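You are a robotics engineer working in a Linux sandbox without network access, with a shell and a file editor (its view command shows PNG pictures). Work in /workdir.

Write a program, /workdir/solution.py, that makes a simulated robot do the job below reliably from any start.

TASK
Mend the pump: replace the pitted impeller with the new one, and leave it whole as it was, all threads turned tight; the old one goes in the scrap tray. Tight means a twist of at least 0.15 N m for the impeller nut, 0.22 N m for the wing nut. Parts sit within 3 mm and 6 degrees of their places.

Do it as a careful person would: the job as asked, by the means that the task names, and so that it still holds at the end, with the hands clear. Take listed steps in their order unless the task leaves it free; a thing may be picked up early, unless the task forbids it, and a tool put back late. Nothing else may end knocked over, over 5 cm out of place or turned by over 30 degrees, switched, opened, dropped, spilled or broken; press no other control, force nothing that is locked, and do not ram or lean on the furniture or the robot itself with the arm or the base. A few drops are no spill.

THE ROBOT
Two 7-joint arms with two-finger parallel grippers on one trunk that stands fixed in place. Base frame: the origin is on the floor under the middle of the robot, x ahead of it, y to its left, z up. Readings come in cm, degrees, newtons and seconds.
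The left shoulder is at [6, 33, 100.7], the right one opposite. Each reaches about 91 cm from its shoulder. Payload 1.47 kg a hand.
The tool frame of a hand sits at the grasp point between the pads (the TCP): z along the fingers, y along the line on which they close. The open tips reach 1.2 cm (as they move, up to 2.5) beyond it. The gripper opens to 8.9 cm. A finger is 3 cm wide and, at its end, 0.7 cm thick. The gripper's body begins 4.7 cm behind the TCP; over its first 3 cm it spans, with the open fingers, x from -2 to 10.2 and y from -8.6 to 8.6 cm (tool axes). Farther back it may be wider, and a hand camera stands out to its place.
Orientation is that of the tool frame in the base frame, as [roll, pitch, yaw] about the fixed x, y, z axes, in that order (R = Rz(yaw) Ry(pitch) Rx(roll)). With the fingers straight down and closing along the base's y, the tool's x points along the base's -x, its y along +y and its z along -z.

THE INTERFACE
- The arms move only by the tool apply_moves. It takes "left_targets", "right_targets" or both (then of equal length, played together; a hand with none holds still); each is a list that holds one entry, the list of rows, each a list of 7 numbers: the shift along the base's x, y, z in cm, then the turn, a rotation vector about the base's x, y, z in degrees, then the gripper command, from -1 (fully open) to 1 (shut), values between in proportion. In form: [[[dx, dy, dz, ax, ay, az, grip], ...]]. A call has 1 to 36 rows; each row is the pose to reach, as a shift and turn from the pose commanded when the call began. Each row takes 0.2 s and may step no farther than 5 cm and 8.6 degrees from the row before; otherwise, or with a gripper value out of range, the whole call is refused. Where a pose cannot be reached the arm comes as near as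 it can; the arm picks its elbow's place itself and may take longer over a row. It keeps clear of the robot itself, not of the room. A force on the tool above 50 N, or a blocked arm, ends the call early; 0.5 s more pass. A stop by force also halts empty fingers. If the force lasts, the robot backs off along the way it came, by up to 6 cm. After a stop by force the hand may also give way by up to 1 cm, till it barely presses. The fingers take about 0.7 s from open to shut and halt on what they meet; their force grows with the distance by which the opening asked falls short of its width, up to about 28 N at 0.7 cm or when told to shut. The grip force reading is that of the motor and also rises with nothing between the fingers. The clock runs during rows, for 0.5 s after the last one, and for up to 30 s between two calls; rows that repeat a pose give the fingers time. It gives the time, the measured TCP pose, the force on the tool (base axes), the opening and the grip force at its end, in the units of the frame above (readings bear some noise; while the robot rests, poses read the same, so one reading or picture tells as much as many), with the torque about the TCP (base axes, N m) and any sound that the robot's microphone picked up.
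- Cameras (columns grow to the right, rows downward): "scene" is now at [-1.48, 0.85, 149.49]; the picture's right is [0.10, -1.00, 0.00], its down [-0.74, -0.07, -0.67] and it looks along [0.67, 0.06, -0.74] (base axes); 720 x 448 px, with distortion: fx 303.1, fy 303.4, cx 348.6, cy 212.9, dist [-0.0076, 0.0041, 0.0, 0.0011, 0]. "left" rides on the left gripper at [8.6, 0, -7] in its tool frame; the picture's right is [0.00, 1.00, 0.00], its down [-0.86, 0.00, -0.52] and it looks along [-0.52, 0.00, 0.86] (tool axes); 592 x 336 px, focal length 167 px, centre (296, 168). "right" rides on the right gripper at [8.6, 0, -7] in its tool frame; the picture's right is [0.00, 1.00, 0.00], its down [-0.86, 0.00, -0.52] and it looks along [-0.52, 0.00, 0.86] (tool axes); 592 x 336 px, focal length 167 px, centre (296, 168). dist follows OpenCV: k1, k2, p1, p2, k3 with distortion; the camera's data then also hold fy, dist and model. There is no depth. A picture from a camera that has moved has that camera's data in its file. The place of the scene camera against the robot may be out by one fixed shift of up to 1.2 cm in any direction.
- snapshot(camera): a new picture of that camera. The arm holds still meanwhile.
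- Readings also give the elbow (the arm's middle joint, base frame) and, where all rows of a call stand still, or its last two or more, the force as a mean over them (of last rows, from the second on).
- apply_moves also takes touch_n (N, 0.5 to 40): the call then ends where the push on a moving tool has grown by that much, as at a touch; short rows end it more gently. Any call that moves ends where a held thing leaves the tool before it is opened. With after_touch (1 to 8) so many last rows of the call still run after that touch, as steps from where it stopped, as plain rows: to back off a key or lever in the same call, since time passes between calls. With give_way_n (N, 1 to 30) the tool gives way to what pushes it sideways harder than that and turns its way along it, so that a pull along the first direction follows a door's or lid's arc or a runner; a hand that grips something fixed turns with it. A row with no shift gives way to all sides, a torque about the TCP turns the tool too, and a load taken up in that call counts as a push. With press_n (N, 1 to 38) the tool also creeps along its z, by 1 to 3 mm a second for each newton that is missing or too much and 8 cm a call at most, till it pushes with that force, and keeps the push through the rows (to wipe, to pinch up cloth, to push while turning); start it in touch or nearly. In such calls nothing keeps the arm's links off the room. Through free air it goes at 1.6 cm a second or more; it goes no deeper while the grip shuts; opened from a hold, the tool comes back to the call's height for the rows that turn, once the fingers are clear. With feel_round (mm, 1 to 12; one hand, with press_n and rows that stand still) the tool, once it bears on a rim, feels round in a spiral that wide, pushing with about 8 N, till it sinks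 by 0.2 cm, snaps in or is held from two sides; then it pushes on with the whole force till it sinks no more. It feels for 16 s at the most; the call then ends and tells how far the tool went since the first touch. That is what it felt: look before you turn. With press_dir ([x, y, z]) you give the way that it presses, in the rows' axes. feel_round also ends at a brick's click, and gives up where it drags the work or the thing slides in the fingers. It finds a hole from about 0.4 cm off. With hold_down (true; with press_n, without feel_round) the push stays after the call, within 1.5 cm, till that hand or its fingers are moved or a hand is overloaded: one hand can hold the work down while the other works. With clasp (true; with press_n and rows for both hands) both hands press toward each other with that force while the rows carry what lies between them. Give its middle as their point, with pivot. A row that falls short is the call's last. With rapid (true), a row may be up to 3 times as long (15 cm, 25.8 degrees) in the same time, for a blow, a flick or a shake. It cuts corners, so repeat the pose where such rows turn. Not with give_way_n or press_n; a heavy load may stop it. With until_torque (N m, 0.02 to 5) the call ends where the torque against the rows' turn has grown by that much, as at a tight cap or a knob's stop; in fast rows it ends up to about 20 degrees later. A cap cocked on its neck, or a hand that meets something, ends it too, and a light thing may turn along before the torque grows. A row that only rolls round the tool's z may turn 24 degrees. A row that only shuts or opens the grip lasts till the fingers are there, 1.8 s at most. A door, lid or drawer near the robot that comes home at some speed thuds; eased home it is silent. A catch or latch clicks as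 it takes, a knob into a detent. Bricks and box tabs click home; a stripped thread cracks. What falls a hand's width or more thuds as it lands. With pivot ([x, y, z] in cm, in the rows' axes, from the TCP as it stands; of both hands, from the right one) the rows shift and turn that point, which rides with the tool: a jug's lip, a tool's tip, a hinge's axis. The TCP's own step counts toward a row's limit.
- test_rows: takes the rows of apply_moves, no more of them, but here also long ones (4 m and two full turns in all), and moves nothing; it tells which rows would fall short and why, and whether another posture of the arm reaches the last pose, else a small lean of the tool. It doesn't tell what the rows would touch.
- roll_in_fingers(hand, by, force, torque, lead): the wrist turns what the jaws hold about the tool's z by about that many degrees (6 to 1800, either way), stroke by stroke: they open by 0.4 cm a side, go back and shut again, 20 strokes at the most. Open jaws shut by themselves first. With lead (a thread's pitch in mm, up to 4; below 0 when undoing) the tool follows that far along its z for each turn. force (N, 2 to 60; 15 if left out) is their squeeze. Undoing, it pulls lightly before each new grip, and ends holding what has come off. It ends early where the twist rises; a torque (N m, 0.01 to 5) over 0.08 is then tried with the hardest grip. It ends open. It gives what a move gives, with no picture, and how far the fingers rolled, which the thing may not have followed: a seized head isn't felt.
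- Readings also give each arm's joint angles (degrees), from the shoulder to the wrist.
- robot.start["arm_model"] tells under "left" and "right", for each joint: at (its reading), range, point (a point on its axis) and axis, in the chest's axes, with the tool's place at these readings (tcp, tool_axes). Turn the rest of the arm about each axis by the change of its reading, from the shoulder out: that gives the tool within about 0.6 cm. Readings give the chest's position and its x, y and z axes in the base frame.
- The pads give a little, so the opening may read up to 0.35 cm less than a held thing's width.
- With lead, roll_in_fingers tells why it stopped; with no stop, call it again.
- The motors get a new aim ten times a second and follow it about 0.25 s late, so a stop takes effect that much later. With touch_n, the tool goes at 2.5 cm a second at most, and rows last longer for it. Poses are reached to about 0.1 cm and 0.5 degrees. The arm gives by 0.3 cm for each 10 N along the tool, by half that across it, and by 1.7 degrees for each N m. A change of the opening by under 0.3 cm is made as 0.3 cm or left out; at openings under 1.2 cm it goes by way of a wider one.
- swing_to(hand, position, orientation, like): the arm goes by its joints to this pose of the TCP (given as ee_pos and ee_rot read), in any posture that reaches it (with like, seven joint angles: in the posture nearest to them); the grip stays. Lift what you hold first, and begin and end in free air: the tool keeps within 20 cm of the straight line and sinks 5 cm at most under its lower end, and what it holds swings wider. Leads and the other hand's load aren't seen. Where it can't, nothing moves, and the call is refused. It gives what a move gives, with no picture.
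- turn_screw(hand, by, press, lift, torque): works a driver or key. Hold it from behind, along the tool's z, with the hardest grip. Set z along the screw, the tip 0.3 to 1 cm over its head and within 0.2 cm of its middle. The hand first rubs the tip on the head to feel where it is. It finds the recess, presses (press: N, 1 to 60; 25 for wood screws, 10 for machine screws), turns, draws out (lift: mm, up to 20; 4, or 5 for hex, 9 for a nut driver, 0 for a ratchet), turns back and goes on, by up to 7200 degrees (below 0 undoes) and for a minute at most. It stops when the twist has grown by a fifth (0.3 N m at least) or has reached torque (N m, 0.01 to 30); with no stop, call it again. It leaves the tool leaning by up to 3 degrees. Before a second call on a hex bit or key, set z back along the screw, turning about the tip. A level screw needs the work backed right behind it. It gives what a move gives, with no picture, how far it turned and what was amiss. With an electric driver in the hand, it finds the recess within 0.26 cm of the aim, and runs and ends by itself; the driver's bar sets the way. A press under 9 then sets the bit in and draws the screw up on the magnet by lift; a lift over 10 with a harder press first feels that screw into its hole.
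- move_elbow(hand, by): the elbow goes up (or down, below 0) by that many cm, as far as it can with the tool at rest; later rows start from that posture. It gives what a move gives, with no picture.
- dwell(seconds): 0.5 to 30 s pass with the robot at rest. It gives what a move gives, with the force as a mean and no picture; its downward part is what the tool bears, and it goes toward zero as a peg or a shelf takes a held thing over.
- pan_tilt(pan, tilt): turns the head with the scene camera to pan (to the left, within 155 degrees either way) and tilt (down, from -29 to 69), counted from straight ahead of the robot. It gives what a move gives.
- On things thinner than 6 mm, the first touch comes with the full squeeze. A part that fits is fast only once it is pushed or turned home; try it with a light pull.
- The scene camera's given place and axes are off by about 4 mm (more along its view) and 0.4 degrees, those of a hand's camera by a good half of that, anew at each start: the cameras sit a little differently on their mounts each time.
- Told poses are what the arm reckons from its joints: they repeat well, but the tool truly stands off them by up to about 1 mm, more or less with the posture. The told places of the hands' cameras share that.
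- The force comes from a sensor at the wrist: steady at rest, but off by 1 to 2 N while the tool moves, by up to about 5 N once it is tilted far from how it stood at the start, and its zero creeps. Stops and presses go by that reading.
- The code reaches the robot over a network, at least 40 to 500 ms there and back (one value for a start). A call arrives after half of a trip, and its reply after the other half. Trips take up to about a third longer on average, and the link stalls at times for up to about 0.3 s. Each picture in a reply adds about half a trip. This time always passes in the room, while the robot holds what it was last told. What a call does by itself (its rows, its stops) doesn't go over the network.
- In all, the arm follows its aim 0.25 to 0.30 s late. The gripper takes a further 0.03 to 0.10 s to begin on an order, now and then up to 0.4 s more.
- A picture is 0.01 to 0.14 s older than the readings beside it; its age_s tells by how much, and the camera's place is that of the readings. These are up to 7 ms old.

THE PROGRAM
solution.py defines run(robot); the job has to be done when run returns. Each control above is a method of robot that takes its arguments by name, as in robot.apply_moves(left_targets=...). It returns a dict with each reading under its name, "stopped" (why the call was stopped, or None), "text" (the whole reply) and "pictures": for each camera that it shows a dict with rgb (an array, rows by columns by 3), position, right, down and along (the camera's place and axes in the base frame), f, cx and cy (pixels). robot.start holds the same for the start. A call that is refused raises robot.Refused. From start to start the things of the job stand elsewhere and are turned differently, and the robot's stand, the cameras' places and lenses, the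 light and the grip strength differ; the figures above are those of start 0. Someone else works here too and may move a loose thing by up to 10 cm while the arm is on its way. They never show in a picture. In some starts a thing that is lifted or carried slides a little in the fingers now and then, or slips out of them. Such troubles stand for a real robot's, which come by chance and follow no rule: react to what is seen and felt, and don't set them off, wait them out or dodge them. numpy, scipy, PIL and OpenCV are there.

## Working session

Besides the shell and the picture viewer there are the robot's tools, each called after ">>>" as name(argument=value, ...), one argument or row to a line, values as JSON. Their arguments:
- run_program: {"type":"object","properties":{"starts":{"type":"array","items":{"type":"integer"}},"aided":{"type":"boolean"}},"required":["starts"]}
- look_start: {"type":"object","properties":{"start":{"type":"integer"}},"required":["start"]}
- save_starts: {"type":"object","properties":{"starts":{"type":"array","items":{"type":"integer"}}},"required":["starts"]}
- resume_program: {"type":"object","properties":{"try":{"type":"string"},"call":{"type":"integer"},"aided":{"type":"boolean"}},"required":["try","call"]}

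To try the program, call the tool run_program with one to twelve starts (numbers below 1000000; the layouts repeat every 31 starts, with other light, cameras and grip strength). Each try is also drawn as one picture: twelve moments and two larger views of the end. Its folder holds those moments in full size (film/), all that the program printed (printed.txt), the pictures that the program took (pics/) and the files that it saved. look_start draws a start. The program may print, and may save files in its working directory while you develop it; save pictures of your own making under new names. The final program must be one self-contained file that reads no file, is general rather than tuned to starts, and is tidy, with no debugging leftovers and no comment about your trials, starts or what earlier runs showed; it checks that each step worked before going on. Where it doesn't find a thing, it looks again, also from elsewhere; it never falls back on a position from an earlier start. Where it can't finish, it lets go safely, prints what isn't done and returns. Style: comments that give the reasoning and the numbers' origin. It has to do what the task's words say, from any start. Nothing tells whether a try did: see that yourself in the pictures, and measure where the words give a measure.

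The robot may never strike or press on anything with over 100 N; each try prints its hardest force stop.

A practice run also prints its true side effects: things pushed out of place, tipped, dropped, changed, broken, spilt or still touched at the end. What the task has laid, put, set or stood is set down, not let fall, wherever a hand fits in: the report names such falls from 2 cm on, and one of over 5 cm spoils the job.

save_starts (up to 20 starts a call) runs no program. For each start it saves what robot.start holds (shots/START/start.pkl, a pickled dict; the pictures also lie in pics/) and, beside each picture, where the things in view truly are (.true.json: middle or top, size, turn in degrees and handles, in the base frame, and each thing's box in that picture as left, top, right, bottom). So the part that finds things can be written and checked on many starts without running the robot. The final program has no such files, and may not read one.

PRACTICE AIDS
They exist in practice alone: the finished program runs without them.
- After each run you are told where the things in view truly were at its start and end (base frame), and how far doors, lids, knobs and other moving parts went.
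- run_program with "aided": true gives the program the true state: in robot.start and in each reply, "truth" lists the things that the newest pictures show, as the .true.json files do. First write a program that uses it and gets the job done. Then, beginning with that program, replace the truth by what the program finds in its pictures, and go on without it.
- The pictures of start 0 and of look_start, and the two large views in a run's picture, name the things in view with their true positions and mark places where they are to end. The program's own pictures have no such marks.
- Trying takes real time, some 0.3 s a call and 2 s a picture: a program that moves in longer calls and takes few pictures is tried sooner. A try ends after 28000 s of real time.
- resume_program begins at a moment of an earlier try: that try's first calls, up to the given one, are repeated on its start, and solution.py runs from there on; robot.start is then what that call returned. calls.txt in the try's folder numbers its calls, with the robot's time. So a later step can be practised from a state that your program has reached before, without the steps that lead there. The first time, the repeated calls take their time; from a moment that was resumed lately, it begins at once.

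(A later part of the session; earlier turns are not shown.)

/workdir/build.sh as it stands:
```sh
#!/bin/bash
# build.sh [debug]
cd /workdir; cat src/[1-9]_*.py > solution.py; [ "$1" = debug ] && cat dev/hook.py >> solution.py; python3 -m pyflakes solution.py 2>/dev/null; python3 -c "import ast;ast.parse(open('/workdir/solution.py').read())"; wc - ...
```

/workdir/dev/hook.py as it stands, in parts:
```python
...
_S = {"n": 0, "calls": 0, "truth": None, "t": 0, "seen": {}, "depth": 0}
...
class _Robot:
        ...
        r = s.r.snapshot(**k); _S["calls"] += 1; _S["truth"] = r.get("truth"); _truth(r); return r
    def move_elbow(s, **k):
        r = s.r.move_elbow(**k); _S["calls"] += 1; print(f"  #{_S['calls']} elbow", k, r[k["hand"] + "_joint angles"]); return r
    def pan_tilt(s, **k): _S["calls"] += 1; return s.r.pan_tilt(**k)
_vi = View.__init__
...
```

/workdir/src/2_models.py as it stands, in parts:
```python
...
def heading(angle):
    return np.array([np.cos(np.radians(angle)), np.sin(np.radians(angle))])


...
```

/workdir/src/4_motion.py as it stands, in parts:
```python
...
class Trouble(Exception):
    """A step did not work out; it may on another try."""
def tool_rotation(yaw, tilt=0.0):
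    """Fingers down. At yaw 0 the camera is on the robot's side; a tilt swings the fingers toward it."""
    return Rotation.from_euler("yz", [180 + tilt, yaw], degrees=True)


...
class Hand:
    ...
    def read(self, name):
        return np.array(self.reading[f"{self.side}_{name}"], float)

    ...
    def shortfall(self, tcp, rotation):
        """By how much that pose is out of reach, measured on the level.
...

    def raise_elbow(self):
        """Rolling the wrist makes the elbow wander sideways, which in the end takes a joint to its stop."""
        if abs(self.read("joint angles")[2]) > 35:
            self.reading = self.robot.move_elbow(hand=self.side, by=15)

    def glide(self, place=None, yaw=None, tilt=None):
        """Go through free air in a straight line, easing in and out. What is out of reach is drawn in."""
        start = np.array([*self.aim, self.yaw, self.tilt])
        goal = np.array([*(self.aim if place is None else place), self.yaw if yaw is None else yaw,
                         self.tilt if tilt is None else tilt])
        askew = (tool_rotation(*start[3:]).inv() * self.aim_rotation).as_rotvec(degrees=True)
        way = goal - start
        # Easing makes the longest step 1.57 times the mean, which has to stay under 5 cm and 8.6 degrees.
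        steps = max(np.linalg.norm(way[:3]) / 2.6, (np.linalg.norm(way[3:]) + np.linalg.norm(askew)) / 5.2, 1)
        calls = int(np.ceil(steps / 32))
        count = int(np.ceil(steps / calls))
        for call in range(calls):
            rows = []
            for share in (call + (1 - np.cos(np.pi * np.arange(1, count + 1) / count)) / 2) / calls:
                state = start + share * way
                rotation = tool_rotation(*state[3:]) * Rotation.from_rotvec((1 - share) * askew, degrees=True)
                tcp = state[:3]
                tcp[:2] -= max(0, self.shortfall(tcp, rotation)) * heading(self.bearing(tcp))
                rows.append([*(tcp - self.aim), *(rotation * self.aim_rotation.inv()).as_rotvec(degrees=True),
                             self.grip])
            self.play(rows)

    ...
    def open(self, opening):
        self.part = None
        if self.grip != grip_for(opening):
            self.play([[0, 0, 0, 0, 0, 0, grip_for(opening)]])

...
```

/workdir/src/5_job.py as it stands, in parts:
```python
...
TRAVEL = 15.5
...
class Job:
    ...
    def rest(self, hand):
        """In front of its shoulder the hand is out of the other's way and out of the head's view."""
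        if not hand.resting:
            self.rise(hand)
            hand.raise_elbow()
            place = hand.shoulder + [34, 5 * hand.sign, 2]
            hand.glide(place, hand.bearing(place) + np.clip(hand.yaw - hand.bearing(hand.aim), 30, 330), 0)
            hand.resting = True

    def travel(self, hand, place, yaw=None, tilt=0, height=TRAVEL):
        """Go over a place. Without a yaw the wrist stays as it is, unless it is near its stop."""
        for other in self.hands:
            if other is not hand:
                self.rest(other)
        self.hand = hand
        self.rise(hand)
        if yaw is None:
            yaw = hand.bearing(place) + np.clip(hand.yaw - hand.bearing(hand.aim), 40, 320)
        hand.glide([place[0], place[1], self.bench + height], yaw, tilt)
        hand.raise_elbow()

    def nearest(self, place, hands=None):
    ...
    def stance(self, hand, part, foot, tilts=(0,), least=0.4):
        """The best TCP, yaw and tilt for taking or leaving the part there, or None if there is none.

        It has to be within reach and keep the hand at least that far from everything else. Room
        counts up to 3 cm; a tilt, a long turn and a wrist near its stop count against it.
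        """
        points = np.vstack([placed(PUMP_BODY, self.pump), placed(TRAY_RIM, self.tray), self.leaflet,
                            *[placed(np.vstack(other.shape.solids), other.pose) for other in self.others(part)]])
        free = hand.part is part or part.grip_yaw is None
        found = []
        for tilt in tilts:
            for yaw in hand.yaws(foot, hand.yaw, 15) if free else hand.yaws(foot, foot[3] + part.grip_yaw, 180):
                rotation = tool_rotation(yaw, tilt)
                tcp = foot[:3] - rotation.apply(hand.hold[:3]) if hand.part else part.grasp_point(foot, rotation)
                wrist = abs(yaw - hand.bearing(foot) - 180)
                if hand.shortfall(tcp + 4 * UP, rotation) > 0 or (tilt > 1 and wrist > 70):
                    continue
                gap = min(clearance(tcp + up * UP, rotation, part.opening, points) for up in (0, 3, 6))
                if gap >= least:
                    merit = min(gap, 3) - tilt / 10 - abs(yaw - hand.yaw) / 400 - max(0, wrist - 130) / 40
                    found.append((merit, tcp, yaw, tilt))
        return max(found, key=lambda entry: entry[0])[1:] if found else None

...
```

```bash
cd /workdir; awk '/take_off>park/{c++} c>=20' runs/017_start0/printed.txt | grep -v "T impeller nut \[68" | cut -c1-230 | sed -n 1,190p
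```

```text
  #133 375 take_off>park>set_down l n21 [ 0.   0.  -5.1  0. ] {'touch_n': 2.5} -> [58.1, 43.08, 78.11] [180.0, 0.0, 0.0] F[-0.2, -0.4, -2.5] Tz 0.0 w 4.22 g 27.9 q -147 6 stopped in row 21 (left hand): the force on the tool change
            T pump cover [58.1, 43.1] foot 74.0 yaw -90.0 tilt 0
  #134 376 take_off>park>set_down l n1 [0. 0. 0. 0.]  -> [58.12, 43.08, 78.12] [180.0, 0.0, 0.0] F[-0.3, -0.4, 0.2] Tz 0.01 w 5.51 g 0.1 q -146 6  
            T pump cover [58.2, 43.1] foot 74.0 yaw -90.0 tilt 0
  #135 377 take_off>park>set_down l n2 [ 0.  0.  5. -0.]  -> [58.04, 43.02, 83.14] [180.0, -0.1, 0.1] F[-0.3, -0.2, 0.0] Tz 0.0 w 5.51 g 0.1 q -142 4  
  #136 VIEW 19 take_off>park>set_down>resight
      match v19 COVER near [58.   43.   74.04 90.1 ] r4 -> 0.88 [58.   43.   74.04 90.1 ]
      fit v19 COVER from [58.   43.   74.04 90.1 ] -> [57.93 43.07 74.04 90.07] q 1.00 
  #137 380 read_shaft>travel>rise l n3 [0.   0.   6.39 0.  ]  -> [58.08, 42.97, 89.49] [180.0, 0.0, 0.0] F[-0.5, -0.2, -0.1] Tz -0.01 w 5.51 g 0.1 q -139 0  
  #138 384 read_shaft>travel l n16 [  9.91 -37.87   0.   -44.39]  -> [68.01, 5.2, 89.49] [179.8, -0.1, -44.1] F[-0.2, 0.0, 0.2] Tz 0.01 w 5.51 g 0.1 q -111 1  
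  #139 elbow {'hand': 'left', 'by': 15} [175.3, -65.5, -111.1, 55.0, -58.0, 88.2, 1.1]
  #140 VIEW 20 read_shaft
  #141 390 read_shaft>travel l n18 [ -0.02  -0.07   0.01 -90.  ]  -> [67.93, 5.06, 89.53] [180.0, -0.3, -134.3] F[-0.3, -0.5, 0.1] Tz 0.0 w 5.51 g 0.2 q -104 -88  
  #142 elbow {'hand': 'left', 'by': 15} [174.8, -67.6, -106.8, 54.4, -62.0, 90.3, -88.3]
  #143 VIEW 21 read_shaft
      vanes v20 -> 89.2 4.86
  #144 393 take_off>lift_off>grasp_on_pump>travel l n2 [  0.03   0.01   0.01 -10.  ]  -> [67.99, 5.06, 89.54] [-180.0, -0.3, -144.2] F[-0.2, 0.0, 0.3] Tz 0.0 w 5.51 g 0.0 q -106 -98  
  #145 elbow {'hand': 'left', 'by': 15} [175.0, -68.1, -106.0, 53.8, -62.9, 90.8, -98.2]
  #146 396 take_off>lift_off>grasp_on_pump l n1 [0. 0. 0. 0.]  -> [68.0, 5.07, 89.55] [180.0, -0.3, -144.1] F[-0.4, -0.4, 0.4] Tz 0.0 w 3.43 g 0.1 q -106 -98  
  #147 VIEW 22 take_off>lift_off>grasp_on_pump
      match v22 NUT near [67.9   5.08 82.44 90.32] r0.1 -> 0.56 [67.96  5.14 82.44 90.32]
      fit v22 NUT from [67.9   5.08 82.44 90.32] -> [67.9   5.08 82.35 90.32] q 0.72 
      match v22 NUT near [67.9   5.08 82.84 90.32] r0.1 -> 0.57 [67.78  5.02 82.84 90.32]
      fit v22 NUT from [67.9   5.08 82.84 90.32] -> [67.89  5.08 82.41 90.32] q 0.72 
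      match v22 NUT near [67.9   5.08 83.24 90.32] r0.1 -> 0.40 [67.78  5.02 83.24 90.32]
      fit v22 NUT from [67.9   5.08 83.24 90.32] -> [67.89  5.07 82.48 90.32] q 0.65 
  #148 397 take_off>lift_off>grasp_on_pump l n1 [-0.02 -0.01 -0.86  0.  ]  -> [68.04, 5.08, 88.7] [180.0, -0.3, -144.1] F[0.1, -0.2, 0.1] Tz 0.0 w 3.43 g 0.0 q -106 -98  
  #149 400 take_off>lift_off>grasp_on_pump l n8 [ 0.   0.  -3.5  0. ] {'touch_n': 6} -> [68.0, 5.09, 85.19] [180.0, -0.3, -144.1] F[-0.2, -0.2, 0.1] Tz 0.01 w 3.43 g 0.0 q -107 -96  
  #150 401 take_off>lift_off>grasp_on_pump l n1 [0. 0. 0. 0.]  -> [68.03, 5.09, 85.16] [-179.9, -0.3, -144.1] F[1.0, -1.1, 0.5] Tz 0.04 w 2.18 g 27.9 q -107 -96  
  #151 404 take_off>lift_off>unscrew l n11 [  0.     0.     0.43 240.  ]  -> [67.95, 4.88, 85.21] [-179.8, 0.3, 95.7] F[1.9, -4.7, -4.9] Tz -0.01 w 2.18 g 27.8 q -118 141  
  #152 409 take_off>lift_off>unscrew>regrip l n14 [   0.      0.     -0.35 -240.  ]  -> [67.99, 5.06, 85.23] [-179.6, 0.0, -144.1] F[0.7, -1.0, 0.0] Tz -0.02 w 2.21 g 28.2 q -100 -95  
  #153 413 take_off>lift_off>unscrew l n11 [  0.     0.     0.43 240.  ]  -> [67.93, 4.91, 85.32] [-179.9, 0.0, 95.6] F[2.1, -4.4, -5.1] Tz -0.03 w 2.21 g 27.9 q -117 141  
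  #154 418 take_off>lift_off>unscrew>regrip l n14 [   0.      0.     -0.35 -240.  ]  -> [68.02, 5.08, 85.33] [-179.8, -0.3, -144.4] F[1.6, -1.5, 0.3] Tz -0.02 w 2.21 g 28.3 q -99 -96  
  #155 421 take_off>lift_off>unscrew l n11 [  0.     0.     0.43 240.  ]  -> [67.95, 4.9, 85.42] [-179.7, 0.2, 95.7] F[1.3, -4.1, -3.4] Tz -0.03 w 2.18 g 28.0 q -117 141  
  #156 426 take_off>lift_off>unscrew>regrip l n14 [   0.      0.     -0.35 -240.  ]  -> [67.99, 5.09, 85.36] [-179.7, -0.1, -144.2] F[2.1, -1.2, 0.3] Tz 0.0 w 2.18 g 27.7 q -99 -95  
  #157 429 take_off>lift_off>unscrew l n11 [  0.     0.     0.43 240.  ]  -> [67.94, 4.91, 85.48] [-179.9, 0.2, 95.8] F[2.1, -4.0, -4.3] Tz -0.02 w 2.18 g 27.7 q -116 142  
  #158 434 take_off>lift_off>unscrew>regrip l n14 [   0.      0.     -0.35 -240.  ]  -> [68.0, 5.05, 85.47] [-179.9, -0.2, -144.5] F[1.2, -2.1, 0.3] Tz -0.01 w 2.21 g 27.8 q -99 -96  
  #159 437 take_off>lift_off>unscrew l n11 [  0.     0.     0.43 240.  ]  -> [67.92, 4.95, 85.55] [-179.8, 0.0, 95.8] F[1.7, -4.7, -4.8] Tz -0.02 w 2.21 g 28.1 q -116 141  
  #160 442 take_off>lift_off>unscrew>regrip l n14 [   0.      0.     -0.35 -240.  ]  -> [68.0, 5.06, 85.52] [180.0, -0.2, -144.1] F[0.1, -1.3, 0.3] Tz -0.02 w 2.21 g 28.3 q -99 -95  
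  #161 445 take_off>lift_off>unscrew l n11 [  0.     0.     0.43 240.  ]  -> [67.93, 4.89, 85.62] [-179.9, 0.0, 95.8] F[1.9, -4.3, -4.5] Tz -0.01 w 2.18 g 28.1 q -116 142  
  #162 450 take_off>lift_off>unscrew>regrip l n14 [   0.      0.     -0.35 -240.  ]  -> [68.04, 5.11, 85.64] [-179.8, -0.1, -144.2] F[1.0, -1.9, 0.3] Tz 0.0 w 2.18 g 27.2 q -99 -95  
  #163 453 take_off>lift_off>unscrew l n11 [  0.     0.     0.43 240.  ]  -> [67.92, 4.85, 85.74] [-179.9, 0.0, 95.8] F[2.4, -4.1, -4.0] Tz -0.03 w 2.18 g 28.3 q -116 142  
  #164 458 take_off>lift_off>unscrew>regrip l n14 [   0.      0.     -0.35 -240.  ]  -> [68.0, 5.04, 85.76] [-179.9, -0.1, -144.2] F[0.3, -0.7, 0.4] Tz -0.02 w 2.21 g 28.1 q -99 -95  
  #165 461 take_off>lift_off>unscrew l n11 [  0.     0.     0.43 240.  ]  -> [68.04, 5.11, 86.16] [-180.0, 0.1, 95.8] F[0.1, 0.0, 0.0] Tz 0.0 w 2.21 g 28.0 q -116 141  
  #166 463 take_off>lift_off>unscrew l n5 [0.  0.  1.2 0. ] {'touch_n': 4} -> [67.97, 5.1, 87.39] [-179.9, 0.2, 95.6] F[-0.2, 0.1, -0.3] Tz -0.01 w 2.21 g 27.8 q -116 141  
  #167 464 take_off>lift_off>rise l n1 [ 0.    0.    2.12 -0.  ]  -> [67.98, 5.11, 89.37] [-179.8, 0.1, 95.7] F[-0.5, -0.1, -0.2] Tz 0.0 w 2.21 g 27.7 q -109 141  
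  #168 VIEW 23 take_off>park>overview
      match v23 TRAY near [ 64.85  23.38  74.04 -67.5 ] r14 -> 0.83 [ 64.85  23.72  74.04 -67.5 ]
  #169 468 take_off>park>set_down>travel l n26 [  -6.45   -0.54    0.   -135.  ]  -> [65.95, 4.92, 89.52] [179.9, 0.1, 51.8] F[-0.3, -0.3, 0.0] Tz 0.01 w 0.0 g 23.1 q -104 102 stopped in row 11 (left hand): the held thing left the
            T impeller nut [65.5, 4.3] foot 79.9 yaw -91.0 tilt 90
Trouble in the step 'take off the impeller nut': it slipped out of the fingers.
  #170 469 let_go l n1 [0. 0. 0. 0.]  -> [65.95, 4.94, 89.49] [180.0, 0.1, 51.8] F[-0.2, -0.1, 0.4] Tz 0.0 w 3.4 g 0.1 q -104 102  
  #171 470 search>travel l n1 [0.   0.   0.01 0.  ]  -> [65.95, 4.94, 89.49] [180.0, 0.1, 51.8] F[0.0, -0.2, 0.2] Tz -0.01 w 3.4 g 0.1 q -104 102  
  #172 elbow {'hand': 'left', 'by': 15} [173.7, -57.5, -120.2, 64.6, -47.4, 81.3, 97.7]
  #173 473 search l n1 [0. 0. 0. 0.]  -> [65.95, 4.97, 89.52] [180.0, 0.1, 51.8] F[-0.3, -0.4, 0.1] Tz -0.01 w 8.87 g 0.1 q -120 98  
  #174 VIEW 24 search
      match v24 NUT near [  65.89    4.92   74.04 2010.32] r13 -> 0.45 [  66.22   -8.08   74.04 2010.32]
      fit v24 NUT from [  66.22   -8.08   74.04 2010.32] -> [  66.26   -8.11   74.04 2010.32] q 0.17 
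  #175 475 search>travel l n1 [2.01 0.16 0.01 0.84]  -> [68.0, 5.09, 89.53] [-180.0, 0.2, 52.3] F[-0.2, -0.4, 0.2] Tz 0.0 w 8.84 g 0.0 q -110 98  
  #176 elbow {'hand': 'left', 'by': 15} [175.4, -66.3, -109.6, 54.5, -59.5, 89.0, 98.2]
  #177 VIEW 25 search
      match v25 NUT near [  67.9     5.08   82.44 2010.32] r0.1 -> 0.19 [  67.84    5.14   82.44 2010.32]
      match v25 NUT near [  67.9     5.08   82.84 2010.32] r0.1 -> 0.19 [  67.96    5.2    82.84 2010.32]
      match v25 NUT near [  67.9     5.08   83.24 2010.32] r0.1 -> 0.12 [  67.96    5.2    83.24 2010.32]
      match v25 NUT near [  67.96    5.05   74.04 2010.32] r13 -> 0.47 [  65.03   12.04   74.04 2010.32]
      fit v25 NUT from [  65.03   12.04   74.04 2010.32] -> [  65.12   12.15   74.04 2010.32] q 0.55 
  #178 479 scrap>lift_off>grasp_on_pump>travel l n4 [ -0.06   0.03   0.   -16.93]  -> [67.85, 5.12, 89.53] [179.9, 0.1, 35.6] F[0.1, -0.1, 0.3] Tz 0.0 w 8.87 g 0.1 q -108 82  
  #179 elbow {'hand': 'left', 'by': 15} [174.7, -66.8, -108.0, 55.2, -60.8, 89.5, 81.6]
  #180 481 scrap>lift_off>grasp_on_pump l n1 [0. 0. 0. 0.]  -> [67.85, 5.12, 89.55] [179.9, 0.1, 35.6] F[-0.2, -0.3, 0.2] Tz 0.0 w 3.81 g 0.0 q -108 82  
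  #181 VIEW 26 scrap>lift_off>grasp_on_pump
      match v26 OLD_IMPELLER near [67.9   5.08 79.84 90.32] r0.1 -> 0.73 [67.77  5.08 79.84 90.32]
      fit v26 OLD_IMPELLER from [67.9   5.08 79.84 90.32] -> [67.9   5.08 80.04 90.32] q 0.59 
      match v26 OLD_IMPELLER near [67.9   5.08 80.24 90.32] r0.1 -> 0.74 [67.77  5.08 80.24 90.32]
      fit v26 OLD_IMPELLER from [67.9   5.08 80.24 90.32] -> [67.9   5.09 80.11 90.32] q 0.60 
      match v26 OLD_IMPELLER near [67.9   5.08 80.64 90.32] r0.1 -> 0.71 [67.9   5.2  80.64 90.32]
      fit v26 OLD_IMPELLER from [67.9   5.08 80.64 90.32] -> [67.9   5.09 80.2  90.32] q 0.55 
      match v26 OLD_IMPELLER near [67.9   5.08 81.04 90.32] r0.1 -> 0.68 [68.02  5.2  81.04 90.32]
      fit v26 OLD_IMPELLER from [67.9   5.08 81.04 90.32] -> [67.9   5.09 80.31 90.32] q 0.50 
      match v26 OLD_IMPELLER near [67.9   5.08 81.44 90.32] r0.1 -> 0.64 [68.02  5.2  81.44 90.32]
      fit v26 OLD_IMPELLER from [67.9   5.08 81.44 90.32] -> [67.91  5.09 80.44 90.32] q 0.42 
      match v26 OLD_IMPELLER near [67.9   5.08 81.84 90.32] r0.1 -> 0.59 [68.02  5.2  81.84 90.32]
      fit v26 OLD_IMPELLER from [67.9   5.08 81.84 90.32] -> [67.91  5.09 80.57 90.32] q 0.36 
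      match v26 OLD_IMPELLER near [67.9   5.08 82.24 90.32] r0.1 -> 0.52 [68.02  5.2  82.24 90.32]
      fit v26 OLD_IMPELLER from [67.9   5.08 82.24 90.32] -> [67.91  5.08 81.36 90.32] q 0.24 
      match v26 OLD_IMPELLER near [67.9   5.08 82.64 90.32] r0.1 -> 0.45 [68.02  5.2  82.64 90.32]
      fit v26 OLD_IMPELLER from [67.9   5.08 82.64 90.32] -> [67.9   5.08 82.28 90.32] q 0.17 
  #182 483 scrap>lift_off>grasp_on_pump l n1 [ 0.11 -0.01 -2.52  0.  ]  -> [67.93, 5.03, 87.09] [179.9, 0.1, 35.6] F[-0.2, -0.4, 0.2] Tz -0.01 w 3.81 g 0.0 q -109 82  
  #183 486 scrap>lift_off>grasp_on_pump l n8 [ 0.   0.  -3.5  0. ] {'touch_n': 6} -> [68.0, 5.08, 83.48] [180.0, 0.2, 35.7] F[-0.2, 0.1, 0.2] Tz 0.0 w 3.81 g 0.0 q -110 83  
  #184 487 scrap>lift_off>grasp_on_pump l n1 [0. 0. 0. 0.]  -> [68.0, 5.06, 83.53] [179.9, 0.2, 35.6] F[0.2, -0.4, 0.4] Tz -0.01 w 2.21 g 27.9 q -110 83  
            T impeller nut [65.4, 4.3] foot 79.9 yaw -105.0 tilt 90
  #185 490 scrap>lift_off l n9 [0.   0.   3.85 0.  ] {'touch_n': 20} -> [67.98, 5.07, 87.35] [179.9, 0.1, 35.6] F[-0.3, -0.4, -2.2] Tz 0.0 w 2.21 g 28.3 q -109 82  
            T impeller nut [65.4, 4.3] foot 83.7 yaw -105.0 tilt 90
            T pitted impeller [68.0, 5.0] foot 83.6 yaw -90.0 tilt 0
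  #186 491 scrap>lift_off>rise l n1 [ 0.    0.    2.15 -0.  ]  -> [67.99, 5.04, 89.43] [180.0, 0.2, 35.6] F[-0.2, -0.2, -2.3] Tz 0.0 w 2.21 g 27.6 q -108 81  
            T impeller nut [65.4, 4.3] foot 85.8 yaw -105.0 tilt 90
            T pitted impeller [68.0, 5.0] foot 85.7 yaw -90.0 tilt 0
  #187 494 scrap>travel l n8 [-3.05 18.3   0.   15.  ]  -> [64.92, 23.33, 89.55] [180.0, 0.2, 50.4] F[-0.4, -0.3, -2.1] Tz 0.0 w 2.21 g 28.1 q -102 91  
            T impeller nut [62.6, 21.9] foot 85.9 yaw -90.0 tilt 90
            T pitted impeller [64.9, 23.3] foot 85.8 yaw -75.0 tilt 0
  #188 elbow {'hand': 'left', 'by': 15} [168.6, -30.5, -154.2, 90.5, -14.2, 62.3, 68.4]
  #189 VIEW 27 scrap
      match v27 TRAY near [ 64.85  23.38  74.04 -67.5 ] r14 -> 0.89 [ 63.83  23.72  74.04 -67.5 ]
  #190 497 scrap>set_down>travel l n1 [-1.06  0.35  0.05  0.  ]  -> [63.86, 23.73, 89.49] [180.0, 0.3, 50.4] F[-0.3, -0.1, -2.1] Tz -0.01 w 2.21 g 27.4 q -153 68  
            T impeller nut [61.6, 22.3] foot 85.9 yaw -90.0 tilt 90
            T pitted impeller [63.9, 23.6] foot 85.8 yaw -75.0 tilt 0
  #191 elbow {'hand': 'left', 'by': 15} [167.2, -28.5, -153.4, 93.8, -13.9, 61.1, 68.3]
  #192 500 scrap>set_down l n3 [ 0.   0.  -6.9 -0. ]  -> [63.9, 23.74, 82.6] [180.0, 0.2, 50.4] F[0.1, -0.5, -2.5] Tz 0.0 w 2.21 g 28.0 q -142 76  
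            T impeller nut [61.6, 22.3] foot 79.0 yaw -90.0 tilt 90
            T pitted impeller [63.9, 23.6] foot 78.9 yaw -75.0 tilt 0
  #193 505 scrap>set_down l n21 [ 0.   0.  -5.1  0. ] {'touch_n': 2.5} -> [63.9, 23.74, 78.12] [180.0, 0.3, 50.4] F[0.0, -0.2, -1.9] Tz 0.0 w 2.21 g 27.8 q -140 80 stopped in row 21 (left hand): the force on the tool changed by as
            T impeller nut [61.6, 22.3] foot 74.5 yaw -90.0 tilt 90
            T pitted impeller [63.9, 23.6] foot 74.4 yaw -75.0 tilt 0
  #194 506 scrap>set_down l n1 [0. 0. 0. 0.]  -> [63.93, 23.73, 78.14] [180.0, 0.2, 50.4] F[0.0, -0.2, 0.2] Tz -0.01 w 3.84 g 0.0 q -140 80  
            T impeller nut [61.6, 22.3] foot 74.5 yaw -91.0 tilt 90
  #195 508 scrap>set_down l n2 [ 0.  0.  5. -0.]  -> [63.86, 23.76, 83.17] [180.0, 0.2, 50.4] F[-0.2, -0.1, -0.4] Tz 0.0 w 3.84 g 0.2 q -136 79  
  #196 VIEW 28 scrap>set_down>resight
      match v28 OLD_IMPELLER near [ 63.83  23.72  74.44 105.32] r4 -> 0.74 [ 63.7   23.59  74.44 105.32]
      fit v28 OLD_IMPELLER from [ 63.7   23.59  74.44 105.32] -> [ 63.77  23.65  74.44 105.32] q 0.91 
  #197 510 put_on>fetch>pick_up>travel>rest>rise l n3 [ 0.    0.    6.36 -0.  ]  -> [63.92, 23.77, 89.55] [180.0, 0.2, 50.5] F[0.0, -0.3, 0.0] Tz -0.01 w 3.84 g 0.1 q -134 76  
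  #198 elbow {'hand': 'left', 'by': 15} [174.0, -27.1, -161.8, 94.0, -9.2, 60.4, 65.4]
  #199 515 put_on>fetch>pick_up>travel>rest l n12 [-23.83  14.28  13.16  17.48]  -> [40.06, 38.07, 102.67] [180.0, 0.2, 68.1] F[-0.1, -0.3, 0.0] Tz -0.02 w 3.84 g 0.2 q -152 46  
  #200 518 put_on>fetch>pick_up>travel r n12 [ 18.83  18.07 -13.16  30.  ]  -> [58.89, -19.9, 89.55] [180.0, -0.1, -105.0] F[1.2, 0.9, -0.1] Tz -0.02 w 4.56 g 0.0 q -36 109  
  #201 elbow {'hand': 'right', 'by': 15} [28.0, 18.8, -15.7, 105.8, 5.9, 56.3, 114.9]
  #202 521 put_on>fetch>pick_up r n1 [0. 0. 0. 0.]  -> [58.86, -19.94, 89.52] [180.0, -0.1, -105.0] F[0.9, 0.8, 0.1] Tz -0.01 w 3.77 g 0.1 q -16 115  
  #203 VIEW 29 put_on>fetch>pick_up>resight
      match v29 NEW_IMPELLER near [ 58.83 -19.92  74.04   0.  ] r13 -> 0.87 [ 57.83 -19.8   74.04   0.  ]
      fit v29 NEW_IMPELLER from [ 57.83 -19.8   74.04   0.  ] -> [ 57.83 -19.68  74.04   0.  ] q 1.00 
  #204 523 put_on>fetch>pick_up r n3 [-1.01  0.22 -7.29 -0.  ]  -> [57.84, -19.7, 82.22] [180.0, -0.1, -105.0] F[1.2, 0.8, 0.3] Tz -0.01 w 3.77 g 0.1 q -14 114  
  #205 VIEW 30 put_on>fetch>pick_up>resight
      match v30 NEW_IMPELLER near [ 57.83 -19.68  74.04   0.  ] r13 -> 0.93 [ 57.83 -19.68  74.04   0.  ]
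      fit v30 NEW_IMPELLER from [ 57.83 -19.68  74.04   0.  ] -> [ 57.87 -19.66  74.04   0.  ] q 0.99 
  #206 525 put_on>fetch>pick_up r n1 [ 0.01  0.06  0.02 -0.  ]  -> [57.86, -19.61, 82.22] [180.0, -0.1, -105.0] F[0.8, 0.8, 0.1] Tz -0.01 w 3.77 g 0.1 q -14 114  
  #207 528 put_on>fetch>pick_up r n10 [ 0.   0.  -4.5  0. ] {'touch_n': 6} -> [57.84, -19.67, 77.72] [180.0, -0.1, -105.0] F[0.8, 0.8, 0.0] Tz -0.02 w 3.77 g 0.1 q -13 113  
  #208 VIEW 31 put_on>fetch>pick_up>resight
      match v31 NEW_IMPELLER near [ 57.87 -19.66  74.04   0.  ] r3 -> 0.94 [ 57.87 -19.66  74.04   0.  ]
      fit v31 NEW_IMPELLER from [ 57.87 -19.66  74.04   0.  ] -> [ 57.84 -19.65  74.04   0.  ] q 0.98 
  #209 530 put_on>fetch>pick_up r n1 [ 0.06  0.   -0.01 -0.  ]  -> [57.93, -19.68, 77.78] [180.0, -0.1, -105.0] F[1.0, 0.7, -0.1] Tz -0.02 w 3.77 g 0.1 q -13 113  
  #210 531 put_on>fetch>pick_up r n1 [0. 0. 0. 0.]  -> [57.92, -19.68, 77.77] [180.0, -0.1, -105.0] F[0.8, 0.9, 0.0] Tz 0.0 w 2.11 g 28.2 q -13 113  
  #211 533 put_on>fetch>pick_up>rise r n5 [ 0.   0.  11.8 -0. ]  -> [57.83, -19.64, 87.74] [180.0, -0.1, -105.0] F[0.9, 0.7, -0.4] Tz -0.02 w 0.0 g 22.4 q -16 115 stopped in row 4 (right hand): the held thing left the tool; the co
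            T new impeller [57.7, -19.8] foot 74.0 yaw -60.0 tilt 0
Trouble in the step 'fit the new impeller': it slipped out of the fingers.
  #212 534 let_go r n1 [0. 0. 0. 0.]  -> [57.87, -19.62, 87.76] [180.0, -0.1, -105.0] F[0.9, 0.8, -0.1] Tz -0.02 w 3.4 g 0.0 q -16 115  
  #213 535 let_go>rise r n1 [0.   0.   1.79 0.  ]  -> [57.78, -19.66, 89.46] [-179.9, -0.1, -105.0] F[1.0, 0.8, -0.1] Tz -0.02 w 3.4 g 0.0 q -16 116  
  #214 536 search>travel r n1 [0. 0. 0. 0.]  -> [57.82, -19.63, 89.55] [180.0, -0.1, -105.0] F[0.9, 0.7, -0.1] Tz -0.01 w 3.4 g 0.1 q -16 116  
  #215 538 search r n1 [0. 0. 0. 0.]  -> [57.82, -19.63, 89.55] [180.0, -0.1, -105.0] F[1.0, 0.9, -0.1] Tz -0.01 w 8.87 g 0.1 q -16 116  
  #216 VIEW 32 search
      match v32 NEW_IMPELLER near [ 57.8  -19.61  74.04   0.  ] r13 -> 0.90 [ 57.55 -19.73  74.04   0.  ]
      fit v32 NEW_IMPELLER from [ 57.55 -19.73  74.04   0.  ] -> [ 57.57 -19.71  74.04   0.  ] q 1.00 
  #217 540 put_on>fetch>pick_up>travel r n1 [-0.23 -0.1  -0.03 -0.  ]  -> [57.63, -19.76, 89.44] [180.0, -0.1, -105.0] F[1.0, 0.8, 0.0] Tz -0.01 w 8.87 g 0.0 q -16 116  
  #218 541 put_on>fetch>pick_up r n1 [0. 0. 0. 0.]  -> [57.64, -19.75, 89.45] [180.0, -0.1, -105.0] F[1.1, 0.8, -0.1] Tz -0.01 w 3.81 g 0.2 q -16 116  
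  #219 VIEW 33 put_on>fetch>pick_up>resight
      match v33 NEW_IMPELLER near [ 57.57 -19.71  74.04   0.  ] r13 -> 0.90 [ 57.57 -19.71  74.04   0.  ]
      fit v33 NEW_IMPELLER from [ 57.57 -19.71  74.04   0.  ] -> [ 57.58 -19.69  74.04   0.  ] q 1.00 
  #220 543 put_on>fetch>pick_up r n3 [-0.03  0.01 -7.23 -0.  ]  -> [57.57, -19.77, 82.23] [180.0, -0.1, -105.0] F[0.9, 1.0, 0.4] Tz -0.02 w 3.81 g 0.1 q -15 114  
  #221 VIEW 34 put_on>fetch>pick_up>resight
      match v34 NEW_IMPELLER near [ 57.58 -19.69  74.04   0.  ] r13 -> 0.93 [ 57.58 -19.69  74.04   0.  ]
      fit v34 NEW_IMPELLER from [ 57.58 -19.69  74.04   0.  ] -> [ 57.58 -19.66  74.04   0.  ] q 0.99 
  #222 545 put_on>fetch>pick_up r n1 [ 0.05  0.05 -0.01  0.  ]  -> [57.67, -19.64, 82.3] [180.0, -0.1, -105.0] F[0.9, 0.7, 0.2] Tz -0.02 w 3.81 g 0.1 q -15 114  
  #223 548 put_on>fetch>pick_up r n10 [ 0.   0.  -4.5  0. ] {'touch_n': 6} -> [57.61, -19.67, 77.68] [180.0, -0.1, -105.0] F[0.9, 0.7, 0.2] Tz 0.0 w 3.81 g 0.1 q -13 113  
  #224 VIEW 35 put_on>fetch>pick_up>resight
      match v35 NEW_IMPELLER near [ 57.58 -19.66  74.04   0.  ] r3 -> 0.94 [ 57.58 -19.66  74.04   0.  ]
      fit v35 NEW_IMPELLER from [ 57.58 -19.66  74.04   0.  ] -> [ 57.58 -19.68  74.04   0.  ] q 0.99 
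  #225 550 put_on>fetch>pick_up r n1 [ 0.01 -0.    0.04 -0.  ]  -> [57.62, -19.7, 77.83] [180.0, -0.1, -105.0] F[0.9, 0.4, 0.2] Tz -0.01 w 3.81 g 0.1 q -13 113  
  #226 551 put_on>fetch>pick_up r n1 [0. 0. 0. 0.]  -> [57.62, -19.7, 77.81] [180.0, -0.1, -105.0] F[1.1, 0.3, 0.0] Tz -0.02 w 2.11 g 28.1 q -13 113  
  #227 553 put_on>fetch>pick_up>rise r n5 [ 0.   0.  11.8 -0. ]  -> [57.58, -19.66, 89.63] [180.0, -0.1, -105.0] F[0.8, 0.3, -2.0] Tz -0.02 w 2.11 g 28.2 q -16 116  
            T new impeller [57.7, -19.7] foot 85.8 yaw -60.0 tilt 0
            T new impeller [57.6, -19.7] foot 85.8 yaw -60.0 tilt 0
  #228 VIEW 36 put_on>fetch>park>overview
      match v36 TRAY near [ 63.83  23.72  74.04 -67.5 ] r14 -> 0.68 [ 64.85  23.72  74.04 -67.5 ]
  #229 555 put_on>fetch>park>set_down>travel r n2 [-2.58  4.18  0.    0.  ]  -> [55.03, -15.54, 89.57] [180.0, -0.1, -105.0] F[1.0, 0.5, -2.0] Tz -0.02 w 2.11 g 28.0 q -14 122  
            T new impeller [55.1, -15.6] foot 85.8 yaw -60.0 tilt 0
  #230 557 put_on>fetch>park>set_down r n3 [ 0.   0.  -7.3 -0. ]  -> [55.07, -15.49, 82.27] [-179.9, 0.0, -105.0] F[1.1, 1.0, -1.7] Tz -0.02 w 2.11 g 27.9 q -13 120  
            T new impeller [55.1, -15.6] foot 78.4 yaw -60.0 tilt 0
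  #231 562 put_on>fetch>park>set_down r n21 [ 0.   0.  -5.1  0. ] {'touch_n': 2.5} -> [55.03, -15.52, 77.82] [180.0, -0.1, -105.0] F[1.1, 0.5, -1.9] Tz -0.02 w 2.11 g 28.3 q -12 119 stopped in row 20 (right hand): the force on the
            T new impeller [55.1, -15.6] foot 74.0 yaw -60.0 tilt 0
  #232 563 put_on>fetch>park>set_down r n1 [0. 0. 0. 0.]  -> [55.07, -15.51, 77.86] [180.0, -0.1, -105.0] F[1.0, 0.6, 0.1] Tz -0.02 w 3.81 g 0.0 q -12 119  
  #233 564 put_on>fetch>park>set_down r n2 [ 0.  0.  5. -0.]  -> [55.05, -15.5, 82.82] [-179.9, -0.1, -105.0] F[0.9, 0.5, -0.4] Tz -0.02 w 3.81 g 0.0 q -13 120  
  #234 VIEW 37 put_on>fetch>park>set_down>resight
      match v37 NEW_IMPELLER near [ 55.   -15.5   74.04   0.  ] r4 -> 0.92 [ 55.   -15.5   74.04   0.  ]
      fit v37 NEW_IMPELLER from [ 55.   -15.5   74.04   0.  ] -> [ 54.99 -15.51  74.04   0.  ] q 0.99 
  #235 566 put_on>fetch>pick_up>travel>rest>rise r n3 [ 0.    0.    6.74 -0.  ]  -> [55.06, -15.51, 89.57] [-179.9, -0.1, -105.0] F[0.9, 0.6, -0.3] Tz -0.02 w 3.81 g 0.0 q -14 122  
  #236 570 put_on>fetch>pick_up>travel>rest r n12 [-15.03 -22.52  13.16 -28.03]  -> [40.03, -38.02, 102.74] [180.0, 0.0, -133.2] F[0.8, 0.4, 0.0] Tz -0.02 w 3.81 g 0.0 q -22 135  
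  #237 575 put_on>fetch>pick_up>travel l n22 [ 14.99 -53.52 -13.16   0.  ]  -> [55.08, -15.5, 89.55] [-179.9, 0.0, 68.0] F[-0.3, -0.4, 0.0] Tz -0.01 w 3.84 g 0.0 q -48 98  
  #238 elbow {'hand': 'left', 'by': 15} [57.8, 54.8, -28.6, 50.8, 23.5, 79.0, 103.6]
  #239 VIEW 38 put_on>fetch>pick_up>resight
      match v38 NEW_IMPELLER near [ 54.99 -15.51  74.04   0.  ] r13 -> 0.92 [ 54.99 -15.51  74.04   0.  ]
      fit v38 NEW_IMPELLER from [ 54.99 -15.51  74.04   0.  ] -> [ 54.99 -15.49  74.04   0.  ] q 1.00 
  #240 579 put_on>fetch>pick_up l n3 [-0.02  0.03 -7.22 -0.  ]  -> [54.97, -15.5, 82.3] [-179.9, 0.1, 68.0] F[-0.2, -0.3, 0.6] Tz -0.01 w 3.84 g 0.1 q -27 102  
  #241 VIEW 39 put_on>fetch>pick_up>resight
      match v39 NEW_IMPELLER near [ 54.99 -15.49  74.04   0.  ] r13 -> 0.93 [ 55.11 -15.49  74.04   0.  ]
```

```bash
cd /workdir; cat > dev/sub.py <<'E'
def sub(f,a,b,n=1):
    s=open(f).read(); assert s.count(a)>=1,(f,a)
    if n==1: assert s.count(a)==1,(f,a,s.count(a))
    open(f,'w').write(s.replace(a,b))
def between(f,a,b,new):
    s=open(f).read(); assert s.count(a)==1,(a,s.count(a)); i=s.index(a); j=s.index(b,i+len(a)); open(f,'w').write(s[:i]+new+s[j:])
O='/workdir/src/2_models.py';M='/workdir/src/4_motion.py'; J='/workdir/src/5_job.py'; V='/workdir/src/3_vision.py'; H='/workdir/dev/hook.py'
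E
python3 - <<'E'
exec(open('/workdir/dev/sub.py').read())
between(M,"    def raise_elbow(self):","    def glide(",'''    def swing(self, place, yaw, tilt=0.0):
        """Go by the joints, to the posture with the elbow up and the whole arm in one upright plane."""
        rotation, bearing = tool_rotation(yaw, tilt), self.bearing(place)
        like = [-self.sign * bearing, 35, 0, 80, 0, 70, self.sign * (yaw - bearing - 180)]
        place = np.array(place, float)
        place[:2] -= max(0, self.shortfall(place, rotation)) * heading(bearing)
        self.resting = False
        self.reading = self.robot.swing_to(hand=self.side, position=place.tolist(), like=like,
                                           orientation=rotation.as_euler("xyz", degrees=True).tolist())
        self.aim, self.aim_rotation = self.position, self.rotation
        if self.reading["stopped"]:
            raise Trouble(f"the arm {self.reading['stopped']}")
        self.aim_rotation = rotation

    @property
    def wound(self):
        """Rolling the wrist makes the elbow wander sideways, which in the end takes a joint to its stop."""
        return abs(self.read("joint angles")[2]) > 60

''')
sub(J,'''            hand.raise_elbow()
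            place = hand.shoulder''','''            place = hand.shoulder''')
sub(J,'''        hand.glide([place[0], place[1], self.bench + height], yaw, tilt)
        hand.raise_elbow()
''','''        if not hand.part and (hand.resting or hand.wound):
            # A swing may sag by 5 cm.
            hand.glide([*hand.aim[:2], max(hand.aim[2], self.bench + TRAVEL + 5)])
            hand.swing([place[0], place[1], self.bench + TRAVEL + 5], yaw, tilt)
        hand.glide([place[0], place[1], self.bench + height], yaw, tilt)
''')
sub(J,'''                    merit = min(gap, 3) - tilt / 10 - abs(yaw - hand.yaw) / 400 - max(0, wrist - 130) / 40
''','''                    turn = abs(yaw - hand.yaw) / (30 if hand.part else 400)
                    merit = min(gap, 3) - tilt / 10 - turn - max(0, wrist - 130) / 40
''')
sub(H,'''    def move_elbow(s, **k):
        r = s.r.move_elbow(**k); _S["calls"] += 1; print(f"  #{_S['calls']} elbow", k, r[k["hand"] + "_joint angles"]); return r
''','''    def swing_to(s, **k):
        r = s.r.swing_to(**k); _S["calls"] += 1; h = k["hand"]; print(f"  #{_S['calls']} {r['t']:.0f} swing", h, np.array(k["position"]), r[h + "_ee_pos"], r[h + "_ee_rot"], r[h + "_joint angles"]); return r
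''')
E
./build.sh debug
```

```text
1369 solution.py
```

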